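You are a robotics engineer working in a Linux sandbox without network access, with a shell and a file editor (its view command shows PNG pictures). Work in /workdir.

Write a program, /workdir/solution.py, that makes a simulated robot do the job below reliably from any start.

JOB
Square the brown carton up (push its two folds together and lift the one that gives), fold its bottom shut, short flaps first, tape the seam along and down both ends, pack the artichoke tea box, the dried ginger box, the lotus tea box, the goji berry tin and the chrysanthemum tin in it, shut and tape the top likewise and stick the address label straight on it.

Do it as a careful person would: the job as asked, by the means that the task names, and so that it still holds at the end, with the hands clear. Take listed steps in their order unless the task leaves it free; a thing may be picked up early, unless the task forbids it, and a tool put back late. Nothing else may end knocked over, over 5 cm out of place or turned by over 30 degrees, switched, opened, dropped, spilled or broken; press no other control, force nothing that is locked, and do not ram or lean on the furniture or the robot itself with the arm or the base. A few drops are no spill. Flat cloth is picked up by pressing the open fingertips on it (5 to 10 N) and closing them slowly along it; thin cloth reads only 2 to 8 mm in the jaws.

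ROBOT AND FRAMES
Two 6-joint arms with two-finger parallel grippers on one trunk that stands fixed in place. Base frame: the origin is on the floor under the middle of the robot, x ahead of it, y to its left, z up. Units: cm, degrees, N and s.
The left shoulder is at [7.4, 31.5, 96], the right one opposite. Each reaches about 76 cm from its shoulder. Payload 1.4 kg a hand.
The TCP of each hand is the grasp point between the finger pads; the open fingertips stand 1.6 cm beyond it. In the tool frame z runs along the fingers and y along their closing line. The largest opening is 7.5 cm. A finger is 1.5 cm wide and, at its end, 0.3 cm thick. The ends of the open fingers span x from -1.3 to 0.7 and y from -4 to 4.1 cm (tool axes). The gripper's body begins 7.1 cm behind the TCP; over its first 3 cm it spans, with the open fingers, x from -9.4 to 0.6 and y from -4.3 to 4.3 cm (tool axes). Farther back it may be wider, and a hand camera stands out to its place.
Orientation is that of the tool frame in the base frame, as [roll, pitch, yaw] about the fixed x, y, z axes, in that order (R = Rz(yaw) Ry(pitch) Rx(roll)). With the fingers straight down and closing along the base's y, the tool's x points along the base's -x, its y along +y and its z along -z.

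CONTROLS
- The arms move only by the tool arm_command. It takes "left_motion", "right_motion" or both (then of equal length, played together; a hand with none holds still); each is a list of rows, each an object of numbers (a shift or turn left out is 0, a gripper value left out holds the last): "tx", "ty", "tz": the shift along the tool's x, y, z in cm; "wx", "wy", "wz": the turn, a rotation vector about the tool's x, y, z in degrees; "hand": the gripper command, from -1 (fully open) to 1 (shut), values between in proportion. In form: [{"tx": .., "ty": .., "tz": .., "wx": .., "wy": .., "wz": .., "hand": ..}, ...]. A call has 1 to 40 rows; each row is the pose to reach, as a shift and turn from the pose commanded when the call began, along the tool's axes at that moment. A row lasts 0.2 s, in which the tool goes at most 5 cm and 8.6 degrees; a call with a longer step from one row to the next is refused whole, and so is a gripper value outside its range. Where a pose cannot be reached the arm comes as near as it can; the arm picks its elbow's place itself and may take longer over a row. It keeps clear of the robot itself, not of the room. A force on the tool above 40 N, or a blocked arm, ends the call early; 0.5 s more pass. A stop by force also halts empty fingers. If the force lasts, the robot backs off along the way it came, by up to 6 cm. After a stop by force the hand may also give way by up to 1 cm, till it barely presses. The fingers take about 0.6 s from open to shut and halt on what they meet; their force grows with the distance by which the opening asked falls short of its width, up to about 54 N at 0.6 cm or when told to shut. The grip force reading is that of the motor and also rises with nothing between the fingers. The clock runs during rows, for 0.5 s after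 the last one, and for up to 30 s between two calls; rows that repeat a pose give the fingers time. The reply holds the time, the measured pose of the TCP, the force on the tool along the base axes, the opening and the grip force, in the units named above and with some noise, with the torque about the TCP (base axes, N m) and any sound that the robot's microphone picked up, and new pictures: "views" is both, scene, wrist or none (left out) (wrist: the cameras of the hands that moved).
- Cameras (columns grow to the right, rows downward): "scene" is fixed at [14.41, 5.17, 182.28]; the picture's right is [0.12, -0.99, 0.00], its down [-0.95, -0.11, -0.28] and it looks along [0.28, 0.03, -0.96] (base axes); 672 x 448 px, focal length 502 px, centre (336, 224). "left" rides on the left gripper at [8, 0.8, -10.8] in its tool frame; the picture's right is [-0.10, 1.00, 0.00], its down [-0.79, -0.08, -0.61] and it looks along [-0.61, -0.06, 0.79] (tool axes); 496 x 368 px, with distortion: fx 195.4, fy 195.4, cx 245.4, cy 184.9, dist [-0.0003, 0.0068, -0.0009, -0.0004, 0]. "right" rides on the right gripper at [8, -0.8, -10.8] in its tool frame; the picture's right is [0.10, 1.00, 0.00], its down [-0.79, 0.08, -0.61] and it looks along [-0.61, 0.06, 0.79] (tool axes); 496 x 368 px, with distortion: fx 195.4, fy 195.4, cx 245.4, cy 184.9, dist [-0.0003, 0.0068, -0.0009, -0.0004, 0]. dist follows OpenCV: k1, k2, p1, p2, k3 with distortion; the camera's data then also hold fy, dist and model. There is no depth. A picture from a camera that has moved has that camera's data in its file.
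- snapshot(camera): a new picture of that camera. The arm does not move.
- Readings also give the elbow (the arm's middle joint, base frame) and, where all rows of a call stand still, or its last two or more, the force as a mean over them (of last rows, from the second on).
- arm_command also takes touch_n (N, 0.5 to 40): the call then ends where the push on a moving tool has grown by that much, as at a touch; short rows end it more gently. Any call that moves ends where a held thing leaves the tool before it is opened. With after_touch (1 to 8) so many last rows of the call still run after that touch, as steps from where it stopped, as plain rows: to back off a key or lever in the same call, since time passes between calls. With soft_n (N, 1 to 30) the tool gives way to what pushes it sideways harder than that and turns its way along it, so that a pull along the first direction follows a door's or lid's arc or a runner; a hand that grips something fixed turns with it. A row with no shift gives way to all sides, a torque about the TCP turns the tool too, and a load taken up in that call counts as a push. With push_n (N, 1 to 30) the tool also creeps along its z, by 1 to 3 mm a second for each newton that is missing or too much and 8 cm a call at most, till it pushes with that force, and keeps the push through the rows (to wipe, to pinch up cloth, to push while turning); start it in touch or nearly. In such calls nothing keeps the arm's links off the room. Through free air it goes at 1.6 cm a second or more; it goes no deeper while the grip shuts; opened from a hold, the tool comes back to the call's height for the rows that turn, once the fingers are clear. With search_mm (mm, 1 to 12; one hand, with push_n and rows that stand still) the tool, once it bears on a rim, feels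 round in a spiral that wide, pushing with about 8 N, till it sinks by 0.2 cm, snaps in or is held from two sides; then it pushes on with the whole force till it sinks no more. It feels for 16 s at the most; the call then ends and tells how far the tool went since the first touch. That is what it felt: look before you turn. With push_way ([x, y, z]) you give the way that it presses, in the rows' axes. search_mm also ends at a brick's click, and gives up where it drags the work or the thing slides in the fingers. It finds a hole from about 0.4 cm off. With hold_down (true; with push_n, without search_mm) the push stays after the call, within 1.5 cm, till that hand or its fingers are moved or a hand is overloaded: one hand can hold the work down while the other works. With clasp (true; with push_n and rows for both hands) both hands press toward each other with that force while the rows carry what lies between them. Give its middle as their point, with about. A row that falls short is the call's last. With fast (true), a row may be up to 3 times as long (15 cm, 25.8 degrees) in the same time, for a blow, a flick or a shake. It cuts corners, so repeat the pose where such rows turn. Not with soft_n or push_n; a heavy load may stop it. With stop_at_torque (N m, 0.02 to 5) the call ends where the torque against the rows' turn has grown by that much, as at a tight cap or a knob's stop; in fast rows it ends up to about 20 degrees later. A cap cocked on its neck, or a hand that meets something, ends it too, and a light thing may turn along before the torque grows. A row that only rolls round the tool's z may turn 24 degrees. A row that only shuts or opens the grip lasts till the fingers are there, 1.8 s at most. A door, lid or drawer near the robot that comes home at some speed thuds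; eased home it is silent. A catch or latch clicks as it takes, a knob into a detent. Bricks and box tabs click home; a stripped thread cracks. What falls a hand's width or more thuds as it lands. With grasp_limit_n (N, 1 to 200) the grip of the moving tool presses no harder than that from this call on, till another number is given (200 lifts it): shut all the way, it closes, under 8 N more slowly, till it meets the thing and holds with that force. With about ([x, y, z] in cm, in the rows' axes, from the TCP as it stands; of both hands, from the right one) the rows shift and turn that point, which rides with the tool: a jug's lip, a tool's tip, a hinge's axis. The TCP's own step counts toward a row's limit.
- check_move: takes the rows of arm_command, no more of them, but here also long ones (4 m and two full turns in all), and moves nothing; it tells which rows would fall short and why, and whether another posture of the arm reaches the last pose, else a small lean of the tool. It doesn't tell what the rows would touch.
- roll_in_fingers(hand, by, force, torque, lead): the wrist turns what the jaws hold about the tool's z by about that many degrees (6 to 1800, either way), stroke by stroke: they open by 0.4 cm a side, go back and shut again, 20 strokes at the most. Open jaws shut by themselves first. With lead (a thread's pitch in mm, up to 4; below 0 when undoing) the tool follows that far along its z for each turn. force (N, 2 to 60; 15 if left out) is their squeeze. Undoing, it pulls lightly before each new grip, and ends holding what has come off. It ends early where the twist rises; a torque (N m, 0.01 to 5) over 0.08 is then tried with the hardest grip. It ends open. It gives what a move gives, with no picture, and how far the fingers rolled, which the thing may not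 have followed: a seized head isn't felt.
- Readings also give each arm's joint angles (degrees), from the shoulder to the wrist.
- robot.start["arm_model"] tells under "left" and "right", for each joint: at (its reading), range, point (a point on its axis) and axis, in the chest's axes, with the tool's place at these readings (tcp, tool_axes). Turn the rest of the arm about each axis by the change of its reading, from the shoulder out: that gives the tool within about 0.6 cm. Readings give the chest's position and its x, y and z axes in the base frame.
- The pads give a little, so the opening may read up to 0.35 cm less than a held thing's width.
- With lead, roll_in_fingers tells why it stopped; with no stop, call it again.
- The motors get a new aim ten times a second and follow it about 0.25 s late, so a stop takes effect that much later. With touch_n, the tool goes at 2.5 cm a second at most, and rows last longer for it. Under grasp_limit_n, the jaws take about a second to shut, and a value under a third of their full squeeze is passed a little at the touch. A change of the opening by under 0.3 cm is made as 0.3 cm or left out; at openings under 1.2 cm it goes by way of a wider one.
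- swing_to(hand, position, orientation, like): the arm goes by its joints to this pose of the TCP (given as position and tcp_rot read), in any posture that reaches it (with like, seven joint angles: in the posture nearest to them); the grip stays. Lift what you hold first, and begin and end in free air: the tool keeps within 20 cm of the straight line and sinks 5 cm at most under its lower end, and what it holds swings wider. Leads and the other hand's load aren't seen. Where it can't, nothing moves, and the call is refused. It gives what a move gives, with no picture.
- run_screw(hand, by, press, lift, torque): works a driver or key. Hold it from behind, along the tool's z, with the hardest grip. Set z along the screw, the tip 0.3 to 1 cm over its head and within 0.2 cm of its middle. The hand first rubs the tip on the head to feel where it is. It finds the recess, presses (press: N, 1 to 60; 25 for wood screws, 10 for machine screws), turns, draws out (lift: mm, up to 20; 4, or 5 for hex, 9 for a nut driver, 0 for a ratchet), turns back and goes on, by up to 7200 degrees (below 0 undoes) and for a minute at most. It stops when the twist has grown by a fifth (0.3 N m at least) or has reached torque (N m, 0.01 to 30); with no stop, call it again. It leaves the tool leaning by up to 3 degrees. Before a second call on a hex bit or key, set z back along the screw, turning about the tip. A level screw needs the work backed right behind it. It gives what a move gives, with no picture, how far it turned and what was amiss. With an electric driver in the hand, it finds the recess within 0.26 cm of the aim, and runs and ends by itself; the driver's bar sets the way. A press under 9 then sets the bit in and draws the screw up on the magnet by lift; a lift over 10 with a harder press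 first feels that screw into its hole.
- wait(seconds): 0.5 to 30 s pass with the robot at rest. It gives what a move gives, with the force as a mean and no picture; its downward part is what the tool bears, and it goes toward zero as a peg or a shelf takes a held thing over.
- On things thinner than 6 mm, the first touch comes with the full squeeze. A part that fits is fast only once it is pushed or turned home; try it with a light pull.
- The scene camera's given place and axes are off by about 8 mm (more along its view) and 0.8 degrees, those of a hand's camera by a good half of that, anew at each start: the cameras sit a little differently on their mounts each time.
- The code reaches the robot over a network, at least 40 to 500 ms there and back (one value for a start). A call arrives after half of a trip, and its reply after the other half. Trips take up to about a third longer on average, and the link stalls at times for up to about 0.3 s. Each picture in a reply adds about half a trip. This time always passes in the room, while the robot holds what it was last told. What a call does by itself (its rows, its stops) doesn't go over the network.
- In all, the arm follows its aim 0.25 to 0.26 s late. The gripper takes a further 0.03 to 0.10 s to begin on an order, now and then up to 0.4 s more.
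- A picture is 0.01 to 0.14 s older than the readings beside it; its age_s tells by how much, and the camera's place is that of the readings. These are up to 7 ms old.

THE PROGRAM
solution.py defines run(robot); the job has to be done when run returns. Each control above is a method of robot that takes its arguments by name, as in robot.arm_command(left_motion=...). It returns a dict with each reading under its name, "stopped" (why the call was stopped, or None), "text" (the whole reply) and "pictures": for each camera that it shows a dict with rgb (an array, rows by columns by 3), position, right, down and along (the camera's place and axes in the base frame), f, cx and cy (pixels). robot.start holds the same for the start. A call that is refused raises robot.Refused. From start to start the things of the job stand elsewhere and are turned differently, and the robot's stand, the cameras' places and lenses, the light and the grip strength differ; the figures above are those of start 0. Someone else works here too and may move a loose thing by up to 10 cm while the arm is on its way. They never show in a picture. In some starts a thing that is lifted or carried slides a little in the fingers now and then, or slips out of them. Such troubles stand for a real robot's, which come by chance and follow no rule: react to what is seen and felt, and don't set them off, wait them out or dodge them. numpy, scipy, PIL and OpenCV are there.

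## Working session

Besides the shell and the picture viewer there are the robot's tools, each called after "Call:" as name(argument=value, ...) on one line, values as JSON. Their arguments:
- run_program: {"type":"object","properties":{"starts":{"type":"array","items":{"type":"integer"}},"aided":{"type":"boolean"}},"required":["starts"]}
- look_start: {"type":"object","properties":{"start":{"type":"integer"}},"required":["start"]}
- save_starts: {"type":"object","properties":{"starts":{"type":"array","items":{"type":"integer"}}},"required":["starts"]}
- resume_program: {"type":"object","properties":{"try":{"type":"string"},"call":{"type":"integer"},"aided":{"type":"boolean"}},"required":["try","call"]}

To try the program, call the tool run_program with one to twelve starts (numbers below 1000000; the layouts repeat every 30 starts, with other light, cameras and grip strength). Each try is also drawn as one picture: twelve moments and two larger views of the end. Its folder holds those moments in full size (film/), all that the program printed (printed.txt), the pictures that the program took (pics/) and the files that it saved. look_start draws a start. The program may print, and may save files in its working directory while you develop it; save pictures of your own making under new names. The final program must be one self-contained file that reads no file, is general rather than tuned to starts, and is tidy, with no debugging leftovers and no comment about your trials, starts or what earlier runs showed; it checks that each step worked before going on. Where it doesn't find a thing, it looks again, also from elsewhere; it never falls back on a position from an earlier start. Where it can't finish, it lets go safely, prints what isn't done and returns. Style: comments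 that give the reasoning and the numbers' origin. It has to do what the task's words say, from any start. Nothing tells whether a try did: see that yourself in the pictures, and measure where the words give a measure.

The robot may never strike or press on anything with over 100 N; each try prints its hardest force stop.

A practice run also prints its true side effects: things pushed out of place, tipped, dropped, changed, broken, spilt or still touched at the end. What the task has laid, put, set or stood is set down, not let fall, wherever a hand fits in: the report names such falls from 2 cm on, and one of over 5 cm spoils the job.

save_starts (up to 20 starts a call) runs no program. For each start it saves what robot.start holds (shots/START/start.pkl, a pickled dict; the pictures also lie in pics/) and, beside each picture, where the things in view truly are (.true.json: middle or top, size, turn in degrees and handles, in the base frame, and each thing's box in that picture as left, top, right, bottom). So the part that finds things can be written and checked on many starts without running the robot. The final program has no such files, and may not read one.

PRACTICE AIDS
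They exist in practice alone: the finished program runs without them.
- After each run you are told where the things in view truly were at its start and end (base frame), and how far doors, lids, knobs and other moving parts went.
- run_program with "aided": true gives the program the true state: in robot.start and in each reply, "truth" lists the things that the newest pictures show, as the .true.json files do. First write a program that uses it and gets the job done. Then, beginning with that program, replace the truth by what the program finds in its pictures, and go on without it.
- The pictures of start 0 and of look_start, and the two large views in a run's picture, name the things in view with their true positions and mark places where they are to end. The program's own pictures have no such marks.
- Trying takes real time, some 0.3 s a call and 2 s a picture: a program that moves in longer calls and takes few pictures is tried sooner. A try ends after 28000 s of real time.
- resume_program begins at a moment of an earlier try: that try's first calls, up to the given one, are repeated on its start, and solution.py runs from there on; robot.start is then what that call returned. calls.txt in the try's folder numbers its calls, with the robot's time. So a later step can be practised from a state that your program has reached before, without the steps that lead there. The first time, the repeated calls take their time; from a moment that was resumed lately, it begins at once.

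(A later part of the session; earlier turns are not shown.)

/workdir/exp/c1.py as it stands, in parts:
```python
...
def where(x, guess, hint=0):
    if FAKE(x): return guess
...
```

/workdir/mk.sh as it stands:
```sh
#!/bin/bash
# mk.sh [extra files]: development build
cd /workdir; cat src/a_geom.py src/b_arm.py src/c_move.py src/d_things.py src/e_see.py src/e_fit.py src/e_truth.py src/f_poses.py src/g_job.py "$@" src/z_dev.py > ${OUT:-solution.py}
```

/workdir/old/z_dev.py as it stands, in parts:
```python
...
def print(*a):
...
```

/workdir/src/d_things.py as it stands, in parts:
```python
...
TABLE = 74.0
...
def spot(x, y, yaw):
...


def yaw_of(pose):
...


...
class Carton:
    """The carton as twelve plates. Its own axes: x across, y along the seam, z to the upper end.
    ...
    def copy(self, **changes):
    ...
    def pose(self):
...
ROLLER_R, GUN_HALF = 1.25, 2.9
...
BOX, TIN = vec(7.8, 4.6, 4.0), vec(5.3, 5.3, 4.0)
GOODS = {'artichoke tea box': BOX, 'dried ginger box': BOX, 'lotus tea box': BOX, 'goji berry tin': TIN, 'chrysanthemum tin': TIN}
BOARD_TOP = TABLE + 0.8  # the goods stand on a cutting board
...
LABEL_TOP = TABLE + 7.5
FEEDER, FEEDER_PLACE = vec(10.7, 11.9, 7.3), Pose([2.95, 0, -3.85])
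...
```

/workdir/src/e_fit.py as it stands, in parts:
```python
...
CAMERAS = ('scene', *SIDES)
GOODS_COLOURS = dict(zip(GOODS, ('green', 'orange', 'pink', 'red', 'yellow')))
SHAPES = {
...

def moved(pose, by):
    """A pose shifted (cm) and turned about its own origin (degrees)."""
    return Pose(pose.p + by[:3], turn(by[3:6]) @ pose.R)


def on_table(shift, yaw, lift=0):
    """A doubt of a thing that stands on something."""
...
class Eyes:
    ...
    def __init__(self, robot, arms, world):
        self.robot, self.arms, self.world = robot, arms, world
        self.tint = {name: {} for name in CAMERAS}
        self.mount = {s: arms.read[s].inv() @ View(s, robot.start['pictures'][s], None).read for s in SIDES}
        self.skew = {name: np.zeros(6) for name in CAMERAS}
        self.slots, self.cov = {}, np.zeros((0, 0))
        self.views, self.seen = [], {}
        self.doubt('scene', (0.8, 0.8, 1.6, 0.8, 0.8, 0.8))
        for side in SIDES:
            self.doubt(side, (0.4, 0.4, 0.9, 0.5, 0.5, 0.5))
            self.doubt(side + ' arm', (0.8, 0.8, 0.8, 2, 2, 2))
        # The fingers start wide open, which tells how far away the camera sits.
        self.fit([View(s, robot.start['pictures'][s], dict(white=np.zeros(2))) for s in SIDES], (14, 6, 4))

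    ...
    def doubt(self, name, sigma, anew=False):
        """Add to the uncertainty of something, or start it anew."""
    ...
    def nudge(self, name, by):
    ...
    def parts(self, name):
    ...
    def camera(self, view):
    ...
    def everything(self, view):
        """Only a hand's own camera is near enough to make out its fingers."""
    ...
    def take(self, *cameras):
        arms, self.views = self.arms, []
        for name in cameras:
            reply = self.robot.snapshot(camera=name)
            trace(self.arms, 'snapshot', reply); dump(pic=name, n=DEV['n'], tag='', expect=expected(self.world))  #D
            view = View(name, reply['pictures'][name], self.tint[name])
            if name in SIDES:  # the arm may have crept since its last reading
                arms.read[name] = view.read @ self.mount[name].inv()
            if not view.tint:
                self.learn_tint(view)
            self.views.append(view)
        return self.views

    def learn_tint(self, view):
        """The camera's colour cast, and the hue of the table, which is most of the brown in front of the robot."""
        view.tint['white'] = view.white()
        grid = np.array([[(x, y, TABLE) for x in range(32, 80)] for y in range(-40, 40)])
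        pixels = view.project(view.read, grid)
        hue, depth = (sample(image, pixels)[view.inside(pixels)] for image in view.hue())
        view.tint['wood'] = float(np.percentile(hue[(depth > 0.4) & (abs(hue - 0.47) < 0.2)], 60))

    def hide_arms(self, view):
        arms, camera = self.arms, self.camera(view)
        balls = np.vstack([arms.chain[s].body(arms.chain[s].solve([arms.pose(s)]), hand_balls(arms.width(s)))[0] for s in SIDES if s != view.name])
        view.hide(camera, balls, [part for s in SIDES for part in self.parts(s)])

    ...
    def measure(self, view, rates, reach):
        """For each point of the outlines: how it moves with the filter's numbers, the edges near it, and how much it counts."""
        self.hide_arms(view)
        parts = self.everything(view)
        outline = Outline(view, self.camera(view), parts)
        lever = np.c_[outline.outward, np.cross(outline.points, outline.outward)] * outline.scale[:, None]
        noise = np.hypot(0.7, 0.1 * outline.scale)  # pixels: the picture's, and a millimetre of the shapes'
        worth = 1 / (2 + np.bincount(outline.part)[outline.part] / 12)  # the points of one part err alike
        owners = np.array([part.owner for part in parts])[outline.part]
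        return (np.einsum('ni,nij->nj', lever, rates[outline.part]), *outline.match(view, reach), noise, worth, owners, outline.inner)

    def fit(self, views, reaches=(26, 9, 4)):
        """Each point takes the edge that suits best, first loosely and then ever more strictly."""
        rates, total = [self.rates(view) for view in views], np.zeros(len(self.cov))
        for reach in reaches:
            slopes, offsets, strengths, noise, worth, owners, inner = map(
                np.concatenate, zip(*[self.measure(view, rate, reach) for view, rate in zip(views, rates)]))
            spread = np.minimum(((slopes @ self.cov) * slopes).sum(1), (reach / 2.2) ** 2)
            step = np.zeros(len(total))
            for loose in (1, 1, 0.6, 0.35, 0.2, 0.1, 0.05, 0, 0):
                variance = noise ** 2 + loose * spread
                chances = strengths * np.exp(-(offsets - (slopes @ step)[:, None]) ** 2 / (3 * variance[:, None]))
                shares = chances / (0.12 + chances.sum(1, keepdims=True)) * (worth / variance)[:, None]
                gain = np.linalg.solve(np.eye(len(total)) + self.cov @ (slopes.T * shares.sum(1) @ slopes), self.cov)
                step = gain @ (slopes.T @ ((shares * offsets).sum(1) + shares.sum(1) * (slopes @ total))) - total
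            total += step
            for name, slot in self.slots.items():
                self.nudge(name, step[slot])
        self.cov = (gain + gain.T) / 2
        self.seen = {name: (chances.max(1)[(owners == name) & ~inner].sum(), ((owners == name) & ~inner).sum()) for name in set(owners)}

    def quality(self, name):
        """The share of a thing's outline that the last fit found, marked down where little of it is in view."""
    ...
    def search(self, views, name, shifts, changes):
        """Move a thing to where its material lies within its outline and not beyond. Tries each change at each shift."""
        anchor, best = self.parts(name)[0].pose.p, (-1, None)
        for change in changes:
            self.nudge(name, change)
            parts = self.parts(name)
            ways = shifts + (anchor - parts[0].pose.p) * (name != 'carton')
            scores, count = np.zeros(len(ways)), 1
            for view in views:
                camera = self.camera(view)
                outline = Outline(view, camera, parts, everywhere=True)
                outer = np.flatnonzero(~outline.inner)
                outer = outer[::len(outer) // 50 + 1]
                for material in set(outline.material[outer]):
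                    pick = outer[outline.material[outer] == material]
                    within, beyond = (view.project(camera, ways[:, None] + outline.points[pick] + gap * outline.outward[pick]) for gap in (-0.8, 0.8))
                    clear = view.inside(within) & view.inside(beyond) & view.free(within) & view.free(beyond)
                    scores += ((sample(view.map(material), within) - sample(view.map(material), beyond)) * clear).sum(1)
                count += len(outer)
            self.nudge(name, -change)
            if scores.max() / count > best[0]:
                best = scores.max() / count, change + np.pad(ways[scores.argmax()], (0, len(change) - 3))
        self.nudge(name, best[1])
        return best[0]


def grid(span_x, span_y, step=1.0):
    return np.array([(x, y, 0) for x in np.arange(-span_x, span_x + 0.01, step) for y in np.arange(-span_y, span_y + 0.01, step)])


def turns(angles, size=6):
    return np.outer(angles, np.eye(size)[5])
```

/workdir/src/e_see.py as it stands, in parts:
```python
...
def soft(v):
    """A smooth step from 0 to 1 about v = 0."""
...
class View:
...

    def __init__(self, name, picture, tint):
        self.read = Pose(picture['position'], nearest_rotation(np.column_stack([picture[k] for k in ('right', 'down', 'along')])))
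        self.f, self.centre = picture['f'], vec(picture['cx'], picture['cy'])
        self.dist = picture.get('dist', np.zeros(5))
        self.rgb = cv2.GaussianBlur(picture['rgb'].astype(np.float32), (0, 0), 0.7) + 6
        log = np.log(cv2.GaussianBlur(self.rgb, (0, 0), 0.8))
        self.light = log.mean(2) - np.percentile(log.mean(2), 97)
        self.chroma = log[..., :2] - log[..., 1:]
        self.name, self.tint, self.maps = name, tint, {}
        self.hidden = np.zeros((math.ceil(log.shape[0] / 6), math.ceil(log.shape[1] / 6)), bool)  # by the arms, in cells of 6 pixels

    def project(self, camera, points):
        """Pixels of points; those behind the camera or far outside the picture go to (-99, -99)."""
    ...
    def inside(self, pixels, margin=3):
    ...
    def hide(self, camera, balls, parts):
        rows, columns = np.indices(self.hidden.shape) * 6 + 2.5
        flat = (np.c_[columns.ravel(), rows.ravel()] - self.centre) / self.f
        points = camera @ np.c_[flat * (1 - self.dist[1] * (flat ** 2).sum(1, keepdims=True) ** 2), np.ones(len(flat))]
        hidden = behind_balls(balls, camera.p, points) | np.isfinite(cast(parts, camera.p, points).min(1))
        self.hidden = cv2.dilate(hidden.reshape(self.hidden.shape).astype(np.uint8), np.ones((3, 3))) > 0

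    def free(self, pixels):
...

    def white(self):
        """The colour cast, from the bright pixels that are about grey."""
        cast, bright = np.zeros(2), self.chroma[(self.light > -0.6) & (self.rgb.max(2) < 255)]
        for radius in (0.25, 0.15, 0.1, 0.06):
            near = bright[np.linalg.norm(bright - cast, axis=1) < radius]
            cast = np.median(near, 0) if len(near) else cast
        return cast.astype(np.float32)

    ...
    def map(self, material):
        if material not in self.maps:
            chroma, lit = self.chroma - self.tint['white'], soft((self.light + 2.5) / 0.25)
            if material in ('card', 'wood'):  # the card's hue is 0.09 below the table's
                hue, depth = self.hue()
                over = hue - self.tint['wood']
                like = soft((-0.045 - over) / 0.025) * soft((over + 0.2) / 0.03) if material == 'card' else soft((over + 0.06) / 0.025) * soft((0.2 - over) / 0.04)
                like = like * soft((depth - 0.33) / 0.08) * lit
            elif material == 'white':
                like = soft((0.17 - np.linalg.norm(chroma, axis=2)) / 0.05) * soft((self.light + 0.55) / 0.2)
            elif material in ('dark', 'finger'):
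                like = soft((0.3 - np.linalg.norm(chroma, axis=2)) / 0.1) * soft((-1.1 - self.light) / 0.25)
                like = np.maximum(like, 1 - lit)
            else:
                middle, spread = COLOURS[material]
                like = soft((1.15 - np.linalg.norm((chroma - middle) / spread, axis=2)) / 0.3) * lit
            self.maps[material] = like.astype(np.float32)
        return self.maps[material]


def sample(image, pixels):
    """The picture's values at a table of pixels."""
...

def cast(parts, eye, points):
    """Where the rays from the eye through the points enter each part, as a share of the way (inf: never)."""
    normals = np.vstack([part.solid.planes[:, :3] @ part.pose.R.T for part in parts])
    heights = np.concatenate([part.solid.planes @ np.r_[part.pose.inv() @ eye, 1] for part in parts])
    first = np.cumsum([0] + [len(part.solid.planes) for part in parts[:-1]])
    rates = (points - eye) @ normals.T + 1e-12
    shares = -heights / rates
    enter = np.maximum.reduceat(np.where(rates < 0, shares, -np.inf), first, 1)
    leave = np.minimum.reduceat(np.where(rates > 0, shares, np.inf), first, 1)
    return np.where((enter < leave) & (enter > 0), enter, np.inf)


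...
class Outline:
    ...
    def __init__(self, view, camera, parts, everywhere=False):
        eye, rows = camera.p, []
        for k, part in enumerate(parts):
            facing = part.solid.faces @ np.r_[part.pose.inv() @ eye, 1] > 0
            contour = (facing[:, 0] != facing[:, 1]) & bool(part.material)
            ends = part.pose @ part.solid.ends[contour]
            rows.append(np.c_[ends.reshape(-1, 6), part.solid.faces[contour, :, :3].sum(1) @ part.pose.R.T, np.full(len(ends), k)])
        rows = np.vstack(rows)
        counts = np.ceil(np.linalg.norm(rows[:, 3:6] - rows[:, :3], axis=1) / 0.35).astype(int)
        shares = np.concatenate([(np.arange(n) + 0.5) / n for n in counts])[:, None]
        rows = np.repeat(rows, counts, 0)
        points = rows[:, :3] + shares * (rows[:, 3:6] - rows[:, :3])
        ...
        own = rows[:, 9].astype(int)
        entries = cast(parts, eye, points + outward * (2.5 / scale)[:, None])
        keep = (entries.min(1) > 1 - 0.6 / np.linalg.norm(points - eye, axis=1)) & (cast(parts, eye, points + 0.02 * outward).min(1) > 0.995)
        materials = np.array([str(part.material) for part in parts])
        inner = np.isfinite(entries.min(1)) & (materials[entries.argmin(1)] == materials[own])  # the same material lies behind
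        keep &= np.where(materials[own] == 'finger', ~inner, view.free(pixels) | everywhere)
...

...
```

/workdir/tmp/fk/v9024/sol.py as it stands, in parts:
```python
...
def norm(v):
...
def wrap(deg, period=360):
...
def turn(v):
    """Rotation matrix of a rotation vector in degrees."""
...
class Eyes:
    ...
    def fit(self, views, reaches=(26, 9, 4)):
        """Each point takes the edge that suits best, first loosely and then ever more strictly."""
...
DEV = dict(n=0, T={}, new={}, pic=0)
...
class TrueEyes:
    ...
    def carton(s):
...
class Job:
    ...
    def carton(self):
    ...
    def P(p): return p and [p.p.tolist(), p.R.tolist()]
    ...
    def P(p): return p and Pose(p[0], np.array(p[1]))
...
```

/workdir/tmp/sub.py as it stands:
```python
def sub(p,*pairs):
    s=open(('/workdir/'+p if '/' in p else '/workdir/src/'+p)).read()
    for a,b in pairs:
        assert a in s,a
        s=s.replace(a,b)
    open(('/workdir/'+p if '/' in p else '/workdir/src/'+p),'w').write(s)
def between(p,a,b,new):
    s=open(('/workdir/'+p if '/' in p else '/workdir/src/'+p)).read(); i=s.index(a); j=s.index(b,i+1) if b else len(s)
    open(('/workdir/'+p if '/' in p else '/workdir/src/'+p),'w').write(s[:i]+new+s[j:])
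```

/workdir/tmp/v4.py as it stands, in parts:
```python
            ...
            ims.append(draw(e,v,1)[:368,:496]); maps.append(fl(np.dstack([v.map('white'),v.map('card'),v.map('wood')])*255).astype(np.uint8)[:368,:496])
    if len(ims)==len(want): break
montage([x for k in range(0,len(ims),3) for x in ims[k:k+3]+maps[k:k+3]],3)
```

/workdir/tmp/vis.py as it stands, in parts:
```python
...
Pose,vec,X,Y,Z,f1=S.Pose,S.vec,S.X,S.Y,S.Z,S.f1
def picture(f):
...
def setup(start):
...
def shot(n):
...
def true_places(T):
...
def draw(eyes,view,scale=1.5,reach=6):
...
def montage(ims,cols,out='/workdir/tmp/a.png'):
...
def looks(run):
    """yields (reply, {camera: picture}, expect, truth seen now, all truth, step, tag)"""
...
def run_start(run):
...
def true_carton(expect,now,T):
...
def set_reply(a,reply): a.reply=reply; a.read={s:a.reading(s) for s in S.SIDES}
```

View /workdir/tmp/a.png

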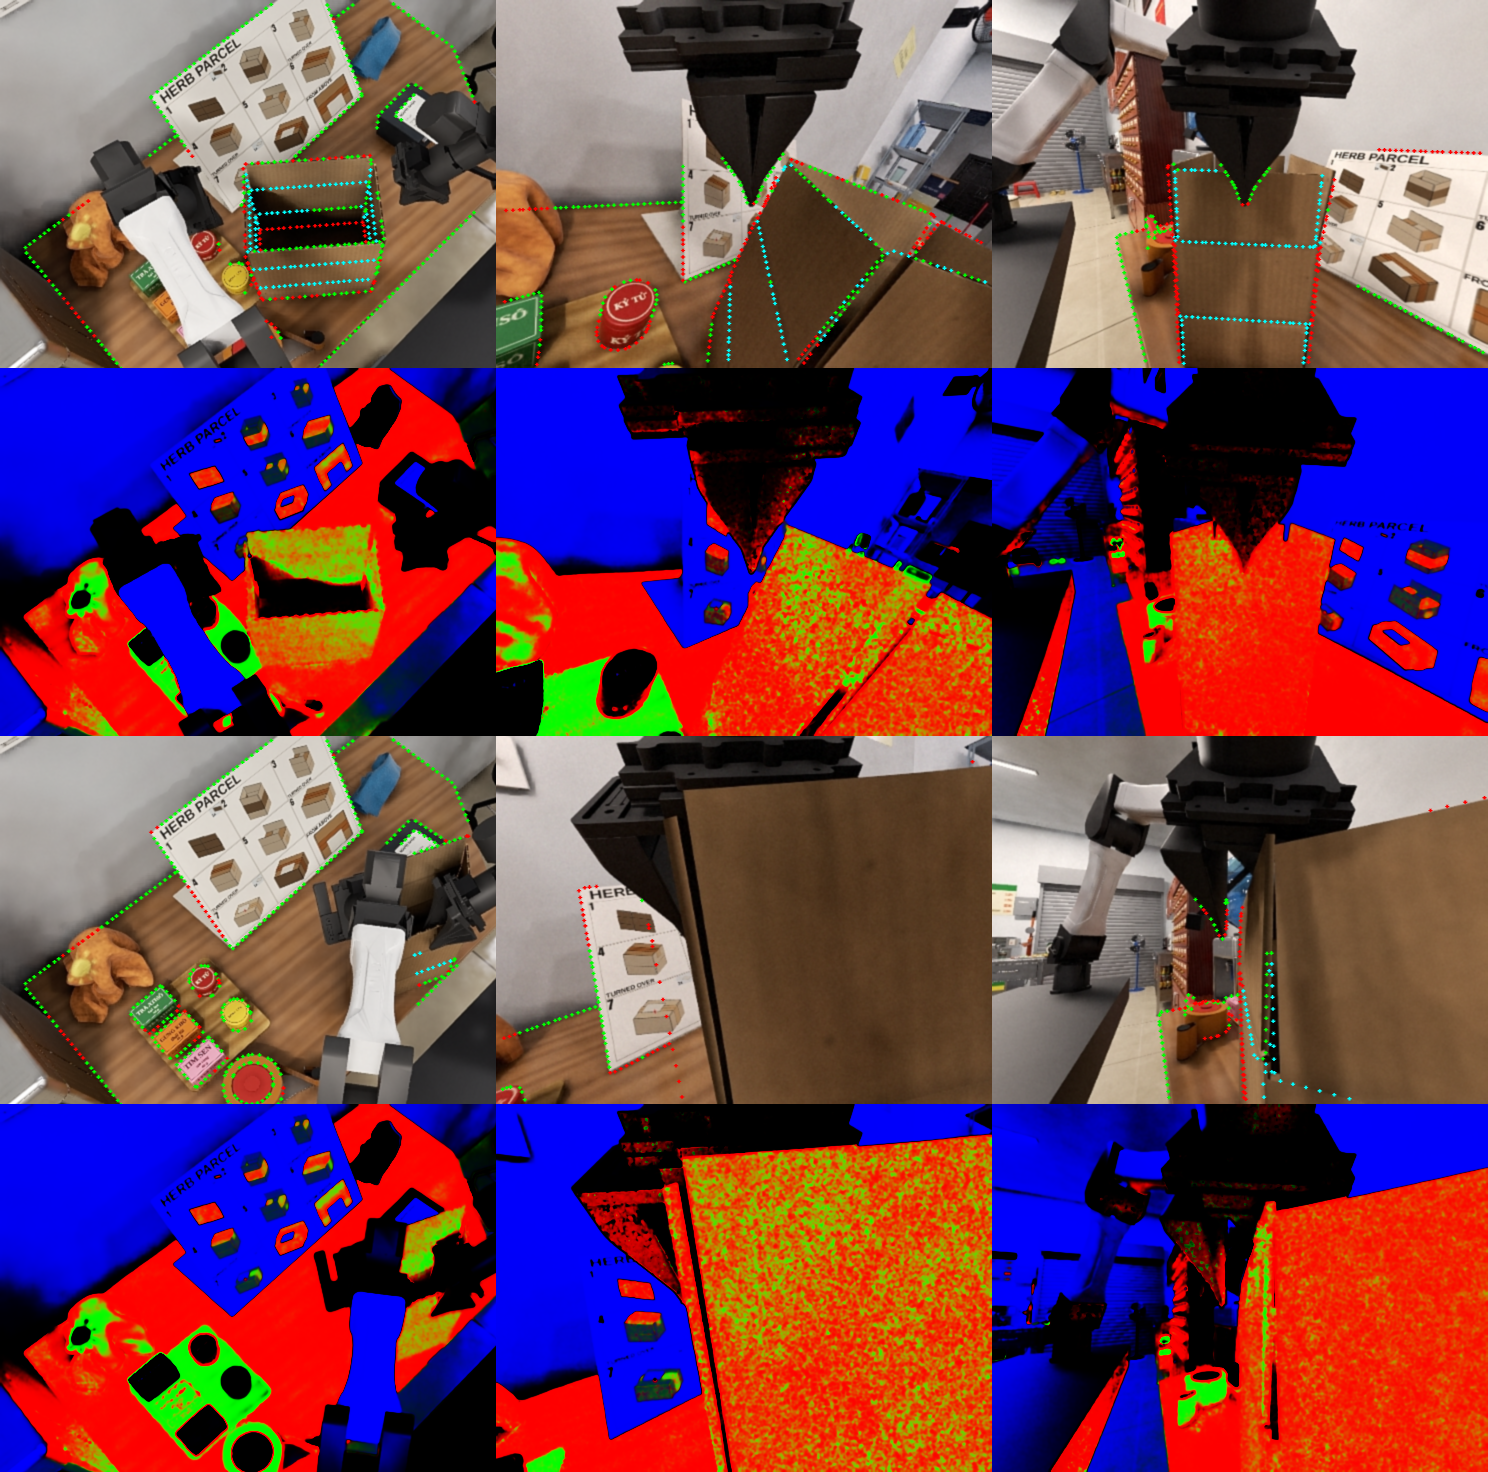

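```bash
cd /workdir && cat > tmp/v5.py <<'E'
exec(open('/workdir/tmp/vis.py').read())
rows=[]
for run in '026_start0 026_start17 026_start18 026_start2 027_start1 026_start21 026_start29 027_start7 027_start24'.split():
    st,T0=run_start(run); r,w,a,e=setup(st); acc={}
    for k,(reply,pics,expect,now,T,step,tag) in enumerate(looks(run)):
        if tag=='film' or 'brown carton' not in now or not (k<2 or step>=2): continue
        if step>3 or k>40: break
        set_reply(a,reply); r.pics={c:picture(f) for c,f in pics.items()}
        try: w.carton=true_carton(expect,now,T)
        except S.Trouble: break
        w.places.update(true_places(T))
        if 'table' not in w.places:
            t0=S.spot(*(np.round((w.places['tape gun'].p[:2]-[34.4,14.9])/5)*5+[29.9,47.5]),0); w.places['table']=t0; w.places['instruction board']=t0@Pose([37.8,-55.1,0]); e.doubt('instruction board',S.on_table(1.5,4))
        e.doubt('carton',np.r_[S.on_table(.15,.6),1,2,2,2,2],anew=True)
        V=e.take(*pics)
        if k<2: e.fit(V)
        for v in V:
            e.hide_arms(v); cam=e.camera(v); P=e.everything(v); rr,cc=np.indices(v.hidden.shape)*6+2; ok=~v.hidden&(rr<v.light.shape[0])&(cc<v.light.shape[1])
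            px=np.c_[cc[ok],rr[ok]]; pts=cam@np.c_[(px-v.centre)/v.f,np.ones(len(px))]; en=S.cast(P,cam.p,pts); own=np.array([p.owner for p in P])[en.argmin(1)]; own[~np.isfinite(en.min(1))]=''
            ch=(v.chroma-v.tint['white'])[px[:,1],px[:,0]]; li=v.light[px[:,1],px[:,0]]
            for o in('carton','table'):
                m=(own==o)&(ch.sum(1)>.35)&(ch.sum(1)<1.1)&(li>-2.3)
                if m.sum()>40: acc.setdefault((v.name,o,'flat' if k<2 else 'up'),[]).append(np.c_[ch[m],li[m]])
    for c in S.CAMERAS:
        s='%s %s w%s wood%.2f'%(run[-7:],c[0],np.round(e.tint[c]['white'],2),e.tint[c]['wood'])
        for key in(('table','flat'),('table','up'),('carton','flat'),('carton','up')):
            if (c,*key) in acc: B=np.vstack(acc[(c,*key)]); h=B[:,0]/B[:,:2].sum(1); s+=' |%s%s h %.2f %.2f %.2f d%.2f'%(key[0][0],key[1][0],*np.percentile(h,[15,50,85]),np.median(B[:,:2].sum(1)))
        print(s)
E
python3 tmp/v5.py
```

```text
_start0 s w[0.   0.01] wood0.44 |tf h 0.42 0.45 0.46 d0.67 |tu h 0.43 0.45 0.47 d0.67 |cf h 0.36 0.38 0.39 d0.58 |cu h 0.36 0.38 0.41 d0.57
_start0 l w[-0.01  0.  ] wood0.44 |tf h 0.41 0.45 0.47 d0.68 |tu h 0.43 0.45 0.46 d0.71 |cf h 0.36 0.38 0.39 d0.57 |cu h 0.37 0.39 0.40 d0.62
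_start0 r w[0.02 0.02] wood0.43 |tf h 0.43 0.45 0.47 d0.66 |tu h 0.43 0.45 0.47 d0.68 |cf h 0.36 0.38 0.39 d0.58 |cu h 0.37 0.39 0.41 d0.65
start17 s w[0.03 0.03] wood0.45 |tf h 0.43 0.46 0.48 d0.69 |tu h 0.43 0.46 0.48 d0.69 |cf h 0.38 0.39 0.40 d0.59 |cu h 0.38 0.40 0.42 d0.60
start17 l w[0.05 0.02] wood0.44 |tf h 0.36 0.45 0.50 d0.72 |tu h 0.41 0.45 0.48 d0.73 |cf h 0.37 0.39 0.41 d0.61 |cu h 0.39 0.40 0.42 d0.74
start17 r w[0.04 0.03] wood0.44 |tf h 0.44 0.46 0.48 d0.68 |tu h 0.44 0.47 0.49 d0.70 |cf h 0.37 0.39 0.40 d0.60 |cu h 0.39 0.41 0.43 d0.66
start18 s w[-0.02 -0.01] wood0.45 |tf h 0.42 0.46 0.48 d0.67 |tu h 0.42 0.46 0.48 d0.66 |cf h 0.37 0.39 0.40 d0.57 |cu h 0.36 0.39 0.41 d0.56
start18 l w[-0.09 -0.06] wood0.43 |tf h 0.40 0.45 0.48 d0.66 |tu h 0.40 0.45 0.48 d0.70 |cf h 0.35 0.38 0.40 d0.57 |cu h 0.38 0.39 0.41 d0.62
start18 r w[0.02 0.01] wood0.43 |tf h 0.42 0.45 0.48 d0.67 |tu h 0.43 0.46 0.48 d0.66 |cf h 0.36 0.37 0.40 d0.58 |cu h 0.38 0.40 0.43 d0.66
_start2 s w[-0.01  0.  ] wood0.45 |tf h 0.41 0.46 0.48 d0.66 |tu h 0.42 0.46 0.48 d0.67 |cf h 0.36 0.38 0.40 d0.57 |cu h 0.36 0.38 0.41 d0.56
_start2 l w[0.03 0.02] wood0.43 |tf h 0.41 0.46 0.51 d0.67 |tu h 0.41 0.45 0.47 d0.70 |cf h 0.36 0.39 0.40 d0.60 |cu h 0.38 0.40 0.42 d0.67
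_start2 r w[0.01 0.01] wood0.43 |tf h 0.42 0.44 0.47 d0.65 |tu h 0.43 0.46 0.48 d0.69 |cf h 0.36 0.38 0.39 d0.58 |cu h 0.38 0.41 0.43 d0.64
_start1 s w[-0.02 -0.05] wood0.44 |tf h 0.41 0.44 0.47 d0.58 |tu h 0.41 0.45 0.48 d0.57 |cf h 0.34 0.36 0.39 d0.48 |cu h 0.35 0.40 0.42 d0.50
_start1 l w[-0.04 -0.04] wood0.42 |tf h 0.40 0.45 0.48 d0.57 |tu h 0.41 0.45 0.47 d0.60 |cf h 0.34 0.37 0.39 d0.49 |cu h 0.37 0.40 0.42 d0.56
_start1 r w[-0.02 -0.03] wood0.42 |tf h 0.42 0.45 0.49 d0.55 |tu h 0.42 0.45 0.49 d0.56 |cf h 0.35 0.37 0.39 d0.48 |cu h 0.38 0.41 0.43 d0.56
start21 s w[0.01 0.01] wood0.44 |tf h 0.39 0.45 0.48 d0.67 |tu h 0.40 0.45 0.48 d0.68 |cf h 0.34 0.37 0.40 d0.56 |cu h 0.35 0.40 0.43 d0.59
start21 l w[-0.01 -0.01] wood0.43 |tf h 0.35 0.44 0.48 d0.66 |tu h 0.40 0.44 0.49 d0.66 |cf h 0.33 0.37 0.40 d0.55 |cu h 0.36 0.40 0.42 d0.59
start21 r w[0.03 0.02] wood0.43 |tf h 0.41 0.44 0.48 d0.64 |tu h 0.44 0.47 0.50 d0.70 |cf h 0.34 0.36 0.39 d0.56 |cu h 0.39 0.42 0.44 d0.70
start29 s w[0.05 0.1 ] wood0.43 |tf h 0.41 0.44 0.45 d0.72 |tu h 0.42 0.44 0.46 d0.71 |cf h 0.35 0.37 0.39 d0.63 |cu h 0.35 0.37 0.40 d0.61
start29 l w[0.05 0.08] wood0.41 |tf h 0.35 0.43 0.47 d0.70 |tu h 0.38 0.43 0.45 d0.74 |cf h 0.33 0.37 0.39 d0.61 |cu h 0.36 0.39 0.41 d0.69
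start29 r w[0.03 0.06] wood0.41 |tf h 0.40 0.42 0.45 d0.71 |tu h 0.41 0.44 0.46 d0.72 |cf h 0.34 0.36 0.38 d0.63 |cu h 0.36 0.39 0.40 d0.73
_start7 s w[0.02 0.04] wood0.45 |tf h 0.42 0.46 0.47 d0.72 |tu h 0.43 0.45 0.47 d0.72 |cf h 0.36 0.39 0.40 d0.63 |cu h 0.37 0.40 0.42 d0.64
_start7 l w[0.04 0.08] wood0.45 |tf h 0.41 0.45 0.48 d0.71 |tu h 0.42 0.45 0.48 d0.72 |cf h 0.36 0.39 0.40 d0.63 |cu h 0.38 0.40 0.41 d0.67
_start7 r w[0.03 0.05] wood0.44 |tf h 0.42 0.45 0.46 d0.73 |tu h 0.42 0.45 0.47 d0.73 |cf h 0.35 0.38 0.39 d0.64 |cu h 0.37 0.40 0.41 d0.74
start24 s w[0.1  0.19] wood0.49 |tf h 0.44 0.49 0.52 d0.47 |tu h 0.45 0.49 0.54 d0.46 |cf h 0.38 0.41 0.44 d0.40 |cu h 0.41 0.45 0.47 d0.44
start24 l w[0.02 0.04] wood0.40 |tf h 0.37 0.43 0.47 d0.67 |tu h 0.38 0.42 0.46 d0.68 |cf h 0.31 0.35 0.38 d0.57 |cu h 0.36 0.39 0.41 d0.64
start24 r w[-0.04  0.02] wood0.40 |tf h 0.38 0.40 0.44 d0.63 |tu h 0.39 0.43 0.46 d0.66 |cf h 0.31 0.34 0.38 d0.55 |cu h 0.35 0.39 0.41 d0.66
```

```bash
cd /workdir && python3 - <<'E'
import sys,json; sys.path.insert(0,'/workdir/tmp')
from sub import *
between('e_see.py','    def white(self):','            elif material == \'white\':','''    def colour_cast(self):
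        """From the table, which is most of the brown in front of the robot, and the least yellow of it."""
        pixels = self.project(self.read, np.array([[(x, y, TABLE) for x in range(32, 80)] for y in range(-40, 40)]))
        chroma = sample(self.chroma, pixels)[self.inside(pixels) & (sample(self.light, pixels) > -2)]
        chroma = chroma[np.linalg.norm(chroma - WOOD, axis=1) < 0.2]
        yellowness = chroma[:, 1] - chroma[:, 0]
        return np.median(chroma[yellowness <= np.percentile(yellowness, 70)], 0) - WOOD

    def map(self, material):
        if material not in self.maps:
            chroma, lit = self.chroma - self.cast - WOOD * (material in ('card', 'wood')), soft((self.light + 2.5) / 0.25)
            if material in ('card', 'wood'):  # in any light the card is yellower than the table by 0.07
                yellower = cv2.GaussianBlur(chroma[..., 1] - chroma[..., 0], (0, 0), 1) - (0.085 if material == 'card' else -0.03)
                like = soft(((0.052 if material == 'card' else 0.07) - abs(yellower)) / 0.018) * soft((chroma.sum(2) + 0.28) / 0.06) * lit
''')
sub('e_see.py',("def __init__(self, name, picture, tint):","def __init__(self, name, picture, cast=(0, 0)):"),("self.name, self.tint, self.maps = name, tint, {}","self.name, self.cast, self.maps = name, cast, {}"),
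("COLOURS = dict(","WOOD = vec(0.30, 0.37)\nCOLOURS = dict("),("def cast(parts","def entries(parts"),("np.isfinite(cast(parts","np.isfinite(entries(parts"),
("entries = cast(parts, eye, points + outward","behind = entries(parts, eye, points + outward"),("(entries.min(1) > 1 - 0.6","(behind.min(1) > 1 - 0.6"),("(cast(parts, eye, points + 0.02","(entries(parts, eye, points + 0.02"),
("np.isfinite(entries.min(1)) & (materials[entries.argmin(1)]","np.isfinite(behind.min(1)) & (materials[behind.argmin(1)]"))
between('e_fit.py','    def learn_tint','    def hide_arms','')
sub('e_fit.py',("self.tint = {name: {} for name in CAMERAS}","self.casts = {}"),("robot.start['pictures'][s], None).read","robot.start['pictures'][s]).read"),(", dict(white=np.zeros(2)))",")"),
("reply['pictures'][name], self.tint[name])","reply['pictures'][name])"),("            if not view.tint:\n                self.learn_tint(view)\n","            if name not in self.casts:\n                self.casts[name] = view.colour_cast()\n            view.cast = self.casts[name]\n"))
sub('tmp/v4.py',("if len(ims)==len(want): break","if len(ims)==len(want): print(e.casts); break"))
E
python3 tmp/v4.py 026_start21 002 003 004 066 067 068; ls runs/026_start21/pics/*.png | xargs -n1 basename | cut -c1-5 | tr '\n' ' '
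```

```text
000_l 000_r 000_s 002_s 003_l 004_r 006_s 007_l 008_r 013_s 014_l 015_r 017_s 018_l 019_r 024_s 025_l 026_r 028_s 029_l 030_r 035_s 036_l 037_r 039_s 040_l 041_r 062_s 063_l 064_r 067_s 068_l 069_r 079_s 080_l 081_r 083_s 084_l 085_r 093_s 094_l 095_r 097_s 098_l 099_r 104_s 107_s 113_s 117_s 120_s 121_l 122_r 124_s 125_l 131_s 132_l 133_r 139_s 144_s 147_s 149_s 151_s 154_s 156_s 158_s 159_l 160_r 169_s 170_l 171_r 173_s 174_l 175_r 186_s 187_l 188_r 189_s 
```

```bash
cd /workdir && python3 tmp/v4.py 026_start21 083 084 085 169 170 171
```

```text
{'scene': array([-0.00307806, -0.00427922]), 'left': array([-0.04549368, -0.02829438]), 'right': array([0.00978215, 0.00965047])}
```

View /workdir/tmp/a.png

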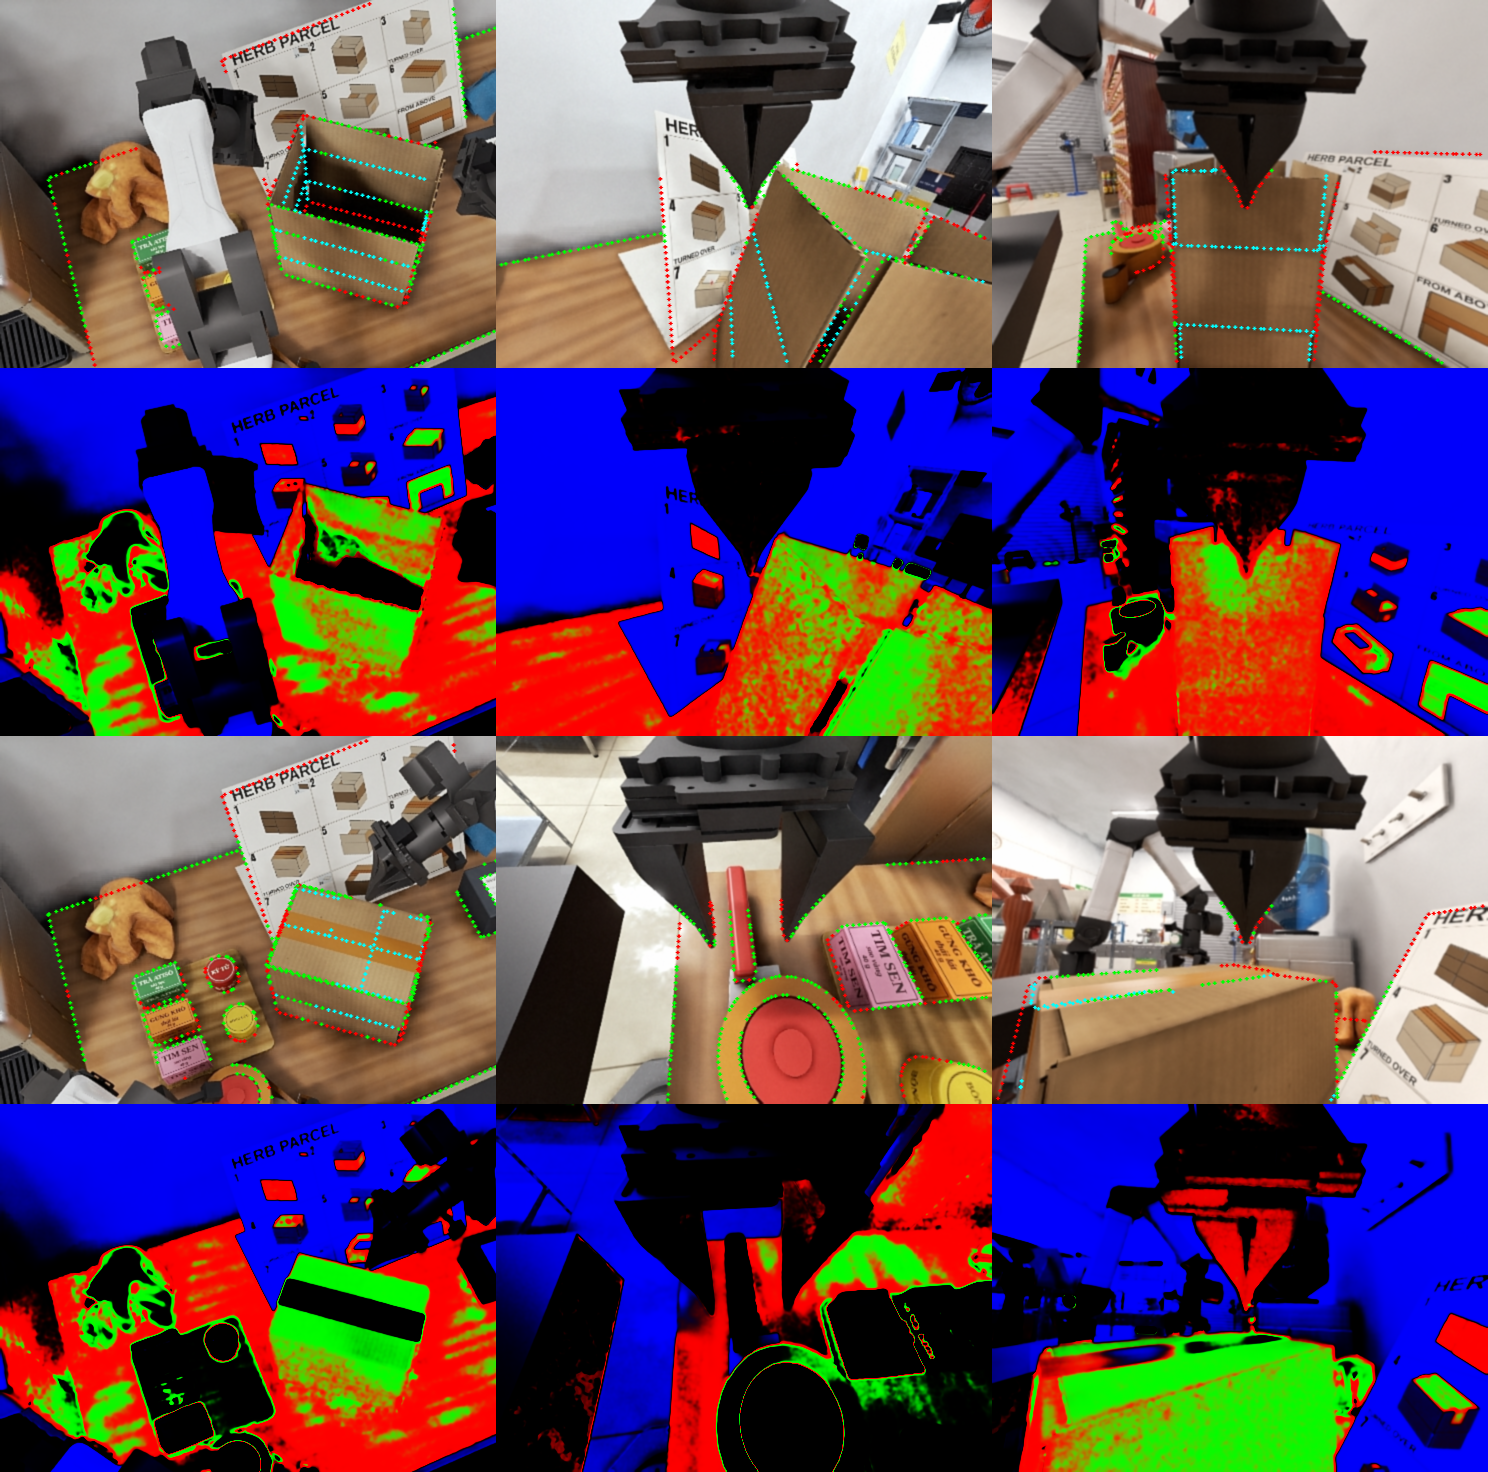

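```bash
cd /workdir && python3 - <<'E'
import sys,json; sys.path.insert(0,'/workdir/tmp')
from sub import *
between('e_see.py',"            chroma, lit = self.chroma - self.cast - WOOD","            else:\n                middle","""            chroma, lit = self.chroma - self.cast, soft((self.light + 2.5) / 0.25)
            if material in ('card', 'wood'):
                yellower = cv2.GaussianBlur(chroma[..., 1] - chroma[..., 0], (0, 0), 1) - (WOOD[1] - WOOD[0])
                like = soft((0.13 - abs(yellower - 0.04)) / 0.03) * soft((chroma.sum(2) - 0.38) / 0.06) * lit
                if material == 'card':  # it is yellower than the table by 0.07, but less so in the light that the table throws back
                    like *= 0.45 + 0.55 * soft((yellower - 0.03) / 0.025)
            elif material == 'white':
                like = soft((0.19 - np.linalg.norm(chroma, axis=2)) / 0.05) * soft((self.light + 0.55) / 0.2)
            elif material in ('dark', 'finger'):
                like = np.maximum(soft((0.42 - np.linalg.norm(chroma, axis=2)) / 0.12) * soft((-0.9 - self.light) / 0.3), 1 - lit)
""")
sub('e_fit.py',("        self.seen = {name: (chances.max(1)[(owners == name) & ~inner].sum(), ((owners == name) & ~inner).sum()) for name in set(owners)}\n",
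"        found, counts = np.minimum(chances.max(1) / 0.35, 1), np.where(inner, 0.3, 1)\n        self.seen = {name: (found @ (counts * (owners == name)), counts[owners == name].sum()) for name in set(owners)}\n"),
("""        self.nudge(name, best[1])
        return best[0]
""","""        self.nudge(name, best[1])
        return best[0]

    def sweep(self, views, name, angles, within=200):
        \"\"\"Search the table for a thing, wherever its material shows.\"\"\"
        part = self.parts(name)[0]
        points = self.world.places['table'] @ (grid(32, 54) + [30, -52, part.pose.p[2] - TABLE]).reshape(65, -1, 3)
        likes = [sample(view.map(part.material), pixels) * view.inside(pixels) * view.free(pixels)
                 for view in views for pixels in [view.project(self.camera(view), points)]]
        shifts = points[cv2.dilate(np.max(likes, 0), np.ones((3, 3))) > 0.7] - part.pose.p
        size = len(self.slots[name])
        self.search(views, name, np.vstack([0 * X, shifts[np.linalg.norm(shifts, axis=1) < within]]), turns(angles, size))
        return self.search(views, name, grid(1.5, 1.5, 0.5), turns((-6, -3, 0, 3, 6), size))

    def save(self):
        return self.world.carton.copy(), dict(self.world.places), dict(self.skew), dict(self.arms.fault), self.cov.copy(), self.seen

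    def restore(self, state):
        self.world.carton, self.world.places, self.skew, self.arms.fault, self.cov, self.seen = state

    # ------------------------------------------------------------ looking

    def survey(self):
        \"\"\"Find everything: first from above, where the camera is the truer, then also from the hands.\"\"\"
        world, views = self.world, self.take(*CAMERAS)
        world.places = {'table': spot(28, 50, 0)}
        self.doubt('table', on_table(2, 1.5), anew=True)
        self.search(views[:1], 'table', grid(16, 16), turns((0,)))
        table = world.places['table']
        world.carton = Carton(table @ Pose([16, -52, 0]))
        for name, (height, _) in START.items():
            if name != 'carton':
                world.places[name] = table @ Pose([38 if name == 'instruction board' else 25, -52, height])
        for name in START:
            self.find(views[:1], name)
        world.places['label feeder'] = world.places['address label'] @ FEEDER_PLACE
        self.doubt('label feeder', on_table(1, 3), anew=True)
        self.fit(views[:1])
        self.fit(views[1:])
        self.fit(views, (6, 4))

    def find(self, views, name, within=200):
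        self.doubt(name, np.pad(on_table(1.5, 5 * (name not in TINS), 0.3 * (name in GOODS)), (0, 5 * (name == 'carton'))), anew=True)
        if name == 'instruction board':
            score = self.search(views, name, grid(12, 12), turns(START[name][1]))
        else:
            score = self.sweep(views, name, START[name][1], within)
        DEV.setdefault('score', {})[name] = score  #D
"""),
("            self.views.append(view)\n","            self.hide_arms(view)\n            self.views.append(view)\n"),
("def moved(pose, by):","""TINS = [name for name, size in GOODS.items() if size is TIN]
# Each thing's height over the table, and the turns to try in a search.
START = {'carton': (0, range(-48, 49, 6)), 'instruction board': (0, range(-16, 17, 4)), 'tape gun': (GUN_HALF, range(-180, 180, 10)),
         'address label': (LABEL_TOP - TABLE, range(-84, 85, 12)),
         **{name: (BOARD_TOP - TABLE + 2, (0,) if name in TINS else range(-90, 90, 15)) for name in GOODS}}


def moved(pose, by):"""))
E
cat > tmp/v6.py <<'E'
exec(open('/workdir/tmp/vis.py').read())
ims=[]
for n in sys.argv[1:]:
    if n.isdigit(): st,T=shot(int(n)); r,w,a,e=setup(st)
    else:
        st,_=run_start(n); r,w,a,e=setup(st); reply,pics,expect,now,T,step,tag=next(looks(n)); set_reply(a,reply); r.pics={k:picture(f) for k,f in pics.items()}
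    t=time.time(); e.survey(); P=true_places(T)
    if 'brown carton' in T: c=T['brown carton']; P['carton']=S.spot(*(vec(*c['centre'])+S.turn((c['yaw']+90)*Z)@(-7.5*Y))[:2],c['yaw']+90)
    E=dict(w.places,carton=w.carton.place); off=np.median([E[k].p-P[k].p for k in P],0); s='%s %.1fs off%s tb%.2f bd%.2f/%.2f'%(n[-7:],time.time()-t,f1(off),e.quality('table'),S.DEV['score']['instruction board'],e.quality('instruction board'))
    for k in S.START:
        if k in P:
            dp=S.norm((E[k].p-P[k].p-off)[:2]); dy=S.wrap(S.yaw_of(E[k])-S.yaw_of(P[k]),180 if k in S.GOODS else 360)*(k not in S.TINS)
            if dp>.5 or abs(dy)>3 or e.quality(k)<.45: s+=' |%s d%.1f y%.0f s%.2f q%.2f/%d'%(k[:6],dp,dy,S.DEV['score'][k],e.quality(k),e.seen.get(k,(0,0))[1])
        elif k!='instruction board': s+=' |%s unseen q%.2f'%(k[:6],e.quality(k))
    print(s,flush=True); ims.append(draw(e,e.views[0],.75))
montage(ims[:12],3,'/workdir/tmp/%s.png'%os.environ.get('O','a'))
E
(python3 tmp/v6.py $(seq 0 14) > tmp/f1.txt 2>&1 & O=b python3 tmp/v6.py $(seq 15 29) > tmp/f2.txt 2>&1; wait); cat tmp/f1.txt tmp/f2.txt
```

```text
0 3.9s off(0.9 -0.0 0.0) tb0.80 bd0.69/0.88 |artich d0.1 y3 s0.71 q0.54/28 |goji b d22.5 y-0 s0.86 q0.00/0
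1 4.2s off(0.6 0.3 0.0) tb0.84 bd0.83/0.89 |goji b d23.9 y0 s0.78 q0.00/0
2 3.9s off(0.0 0.4 0.0) tb0.87 bd0.48/0.87 |carton d0.6 y1 s0.29 q0.80/341 |tape g unseen q0.95 |addres d44.2 y1 s0.54 q0.53/35 |dried  d0.2 y3 s0.64 q0.85/56
3 3.8s off(0.0 -0.0 0.0) tb0.88 bd0.62/0.91 |addres d0.6 y-1 s0.95 q0.88/30
4 3.4s off(0.3 -0.0 -0.0) tb0.89 bd0.61/0.92 |tape g unseen q0.78 |addres d44.9 y9 s0.50 q0.43/26 |dried  d0.7 y-11 s0.63 q0.58/25 |goji b d22.5 y-0 s0.80 q0.44/4
5 3.4s off(1.0 0.6 0.0) tb0.89 bd0.52/0.89 |tape g unseen q0.77 |addres d45.6 y-18 s0.49 q0.45/24 |goji b d21.6 y-0 s0.87 q0.42/4
6 2.9s off(0.2 2.5 -0.0) tb0.93 bd0.55/0.92 |carton d46.3 y-8 s0.28 q0.46/182 |tape g unseen q0.83 |addres d44.8 y-13 s0.55 q0.57/33 |artich d3.4 y-1 s0.66 q0.58/39 |dried  d3.4 y-1 s0.65 q0.78/46 |lotus  d3.3 y-0 s0.89 q0.63/61 |goji b d23.7 y-0 s0.56 q0.00/0 |chrysa d3.3 y-0 s0.93 q0.63/52
7 2.5s off(-0.4 -0.2 -0.0) tb0.90 bd0.45/0.88 |tape g unseen q0.93 |addres d47.9 y-18 s0.55 q0.67/18 |dried  d0.6 y13 s0.58 q0.54/29
8 2.3s off(0.0 -0.0 0.0) tb0.66 bd0.47/0.83 |tape g d18.7 y-69 s0.13 q0.10/77 |lotus  d2.2 y-79 s0.29 q0.39/13 |goji b d0.5 y0 s0.49 q0.39/3
9 2.7s off(0.8 -0.1 -0.0) tb0.80 bd0.85/0.93 |tape g unseen q0.91 |addres d0.6 y-1 s0.94 q0.92/47 |dried  d19.2 y61 s0.49 q0.40/23 |goji b d23.2 y-0 s0.79 q0.00/0
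10 2.7s off(0.7 0.6 0.0) tb0.79 bd0.71/0.83 |goji b d21.9 y-0 s0.73 q0.33/2
11 2.6s off(0.3 -0.7 0.0) tb0.81 bd0.73/0.92 |addres d0.6 y-1 s0.94 q0.92/48
12 2.7s off(1.1 -0.6 0.0) tb0.76 bd0.56/0.81 |carton d8.1 y-2 s0.30 q0.46/255 |goji b d23.3 y-0 s0.71 q0.00/0
13 3.8s off(0.4 0.6 -0.0) tb0.91 bd0.68/0.85 |tape g unseen q0.90 |addres d47.4 y-8 s0.57 q0.63/22 |dried  d0.5 y18 s0.61 q0.54/43 |goji b d23.0 y0 s0.77 q0.00/0
14 3.5s off(-0.3 -0.7 -0.0) tb0.85 bd0.56/0.83 |tape g unseen q0.94 |addres d0.9 y-1 s0.95 q0.90/38 |goji b d21.5 y0 s0.73 q0.51/5
15 3.6s off(0.4 0.6 0.0) tb0.87 bd0.72/0.92 |addres d0.7 y1 s0.96 q0.89/40 |artich d0.6 y5 s0.66 q0.68/17 |dried  d0.4 y12 s0.68 q0.62/24
16 3.5s off(0.9 0.5 -0.0) tb0.81 bd0.72/0.90 |artich d2.0 y-9 s0.53 q0.27/23 |goji b d22.7 y0 s0.80 q0.00/0
17 3.5s off(0.2 0.3 0.0) tb0.86 bd0.53/0.86 |goji b d22.3 y0 s0.65 q0.20/1
18 3.8s off(0.3 0.4 0.0) tb0.72 bd0.58/0.86 |goji b d22.5 y0 s0.74 q0.00/0
19 4.4s off(1.3 -0.1 -0.0) tb0.81 bd0.61/0.82 |addres d0.8 y-1 s0.94 q0.88/30 |goji b d24.2 y-0 s0.83 q0.00/0
20 3.3s off(0.1 -1.1 -0.1) tb0.87 bd0.66/0.79 |carton d48.7 y-4 s0.30 q0.36/182 |tape g unseen q0.80 |addres d0.6 y-0 s0.64 q0.93/59 |artich d0.2 y3 s0.58 q0.61/27 |dried  d0.6 y20 s0.58 q0.52/46 |goji b d22.8 y-0 s0.75 q0.00/0
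21 2.7s off(0.5 0.4 -0.0) tb0.91 bd0.35/0.73 |tape g unseen q0.88 |addres d41.8 y8 s0.53 q0.59/25 |goji b d23.4 y-0 s0.73 q0.00/0
22 2.8s off(1.0 -0.7 0.0) tb0.90 bd0.74/0.83 |dried  d19.0 y68 s0.47 q0.43/27 |lotus  d1.0 y-14 s0.30 q0.45/22
23 2.7s off(0.3 0.7 0.0) tb0.85 bd0.45/0.80 |artich d0.5 y10 s0.71 q0.45/28 |goji b d23.8 y-0 s0.74 q0.00/0
24 2.9s off(0.4 0.8 -0.0) tb0.72 bd0.79/0.93 |carton unseen q0.84 |dried  d27.6 y-74 s0.55 q0.27/13 |goji b d22.0 y-0 s0.86 q0.00/0
25 2.6s off(0.3 -0.1 -0.0) tb0.85 bd0.54/0.90 |tape g unseen q0.93 |addres d48.8 y22 s0.50 q0.48/35 |goji b d22.9 y0 s0.77 q0.00/0
26 2.6s off(0.9 -0.1 0.0) tb0.77 bd0.60/0.86 |carton d48.7 y-0 s0.29 q0.41/187 |tape g unseen q0.87 |goji b d21.4 y-0 s0.74 q0.46/4
27 2.6s off(0.1 -0.0 0.0) tb0.63 bd0.40/0.79 |carton d0.5 y-1 s0.29 q0.76/276 |tape g unseen q0.92 |addres d44.8 y-1 s0.51 q0.53/29
28 3.1s off(0.1 -0.1 -0.0) tb0.77 bd0.71/0.89 |carton unseen q0.37 |tape g d37.0 y86 s0.10 q0.08/82 |addres d0.6 y-1 s0.95 q0.93/54 |dried  d19.8 y-83 s0.56 q0.57/19 |lotus  d2.1 y-80 s0.12 q0.14/39
29 3.8s off(0.2 1.1 0.0) tb0.84 bd0.71/0.94 |goji b d22.7 y0 s0.77 q0.00/0
```

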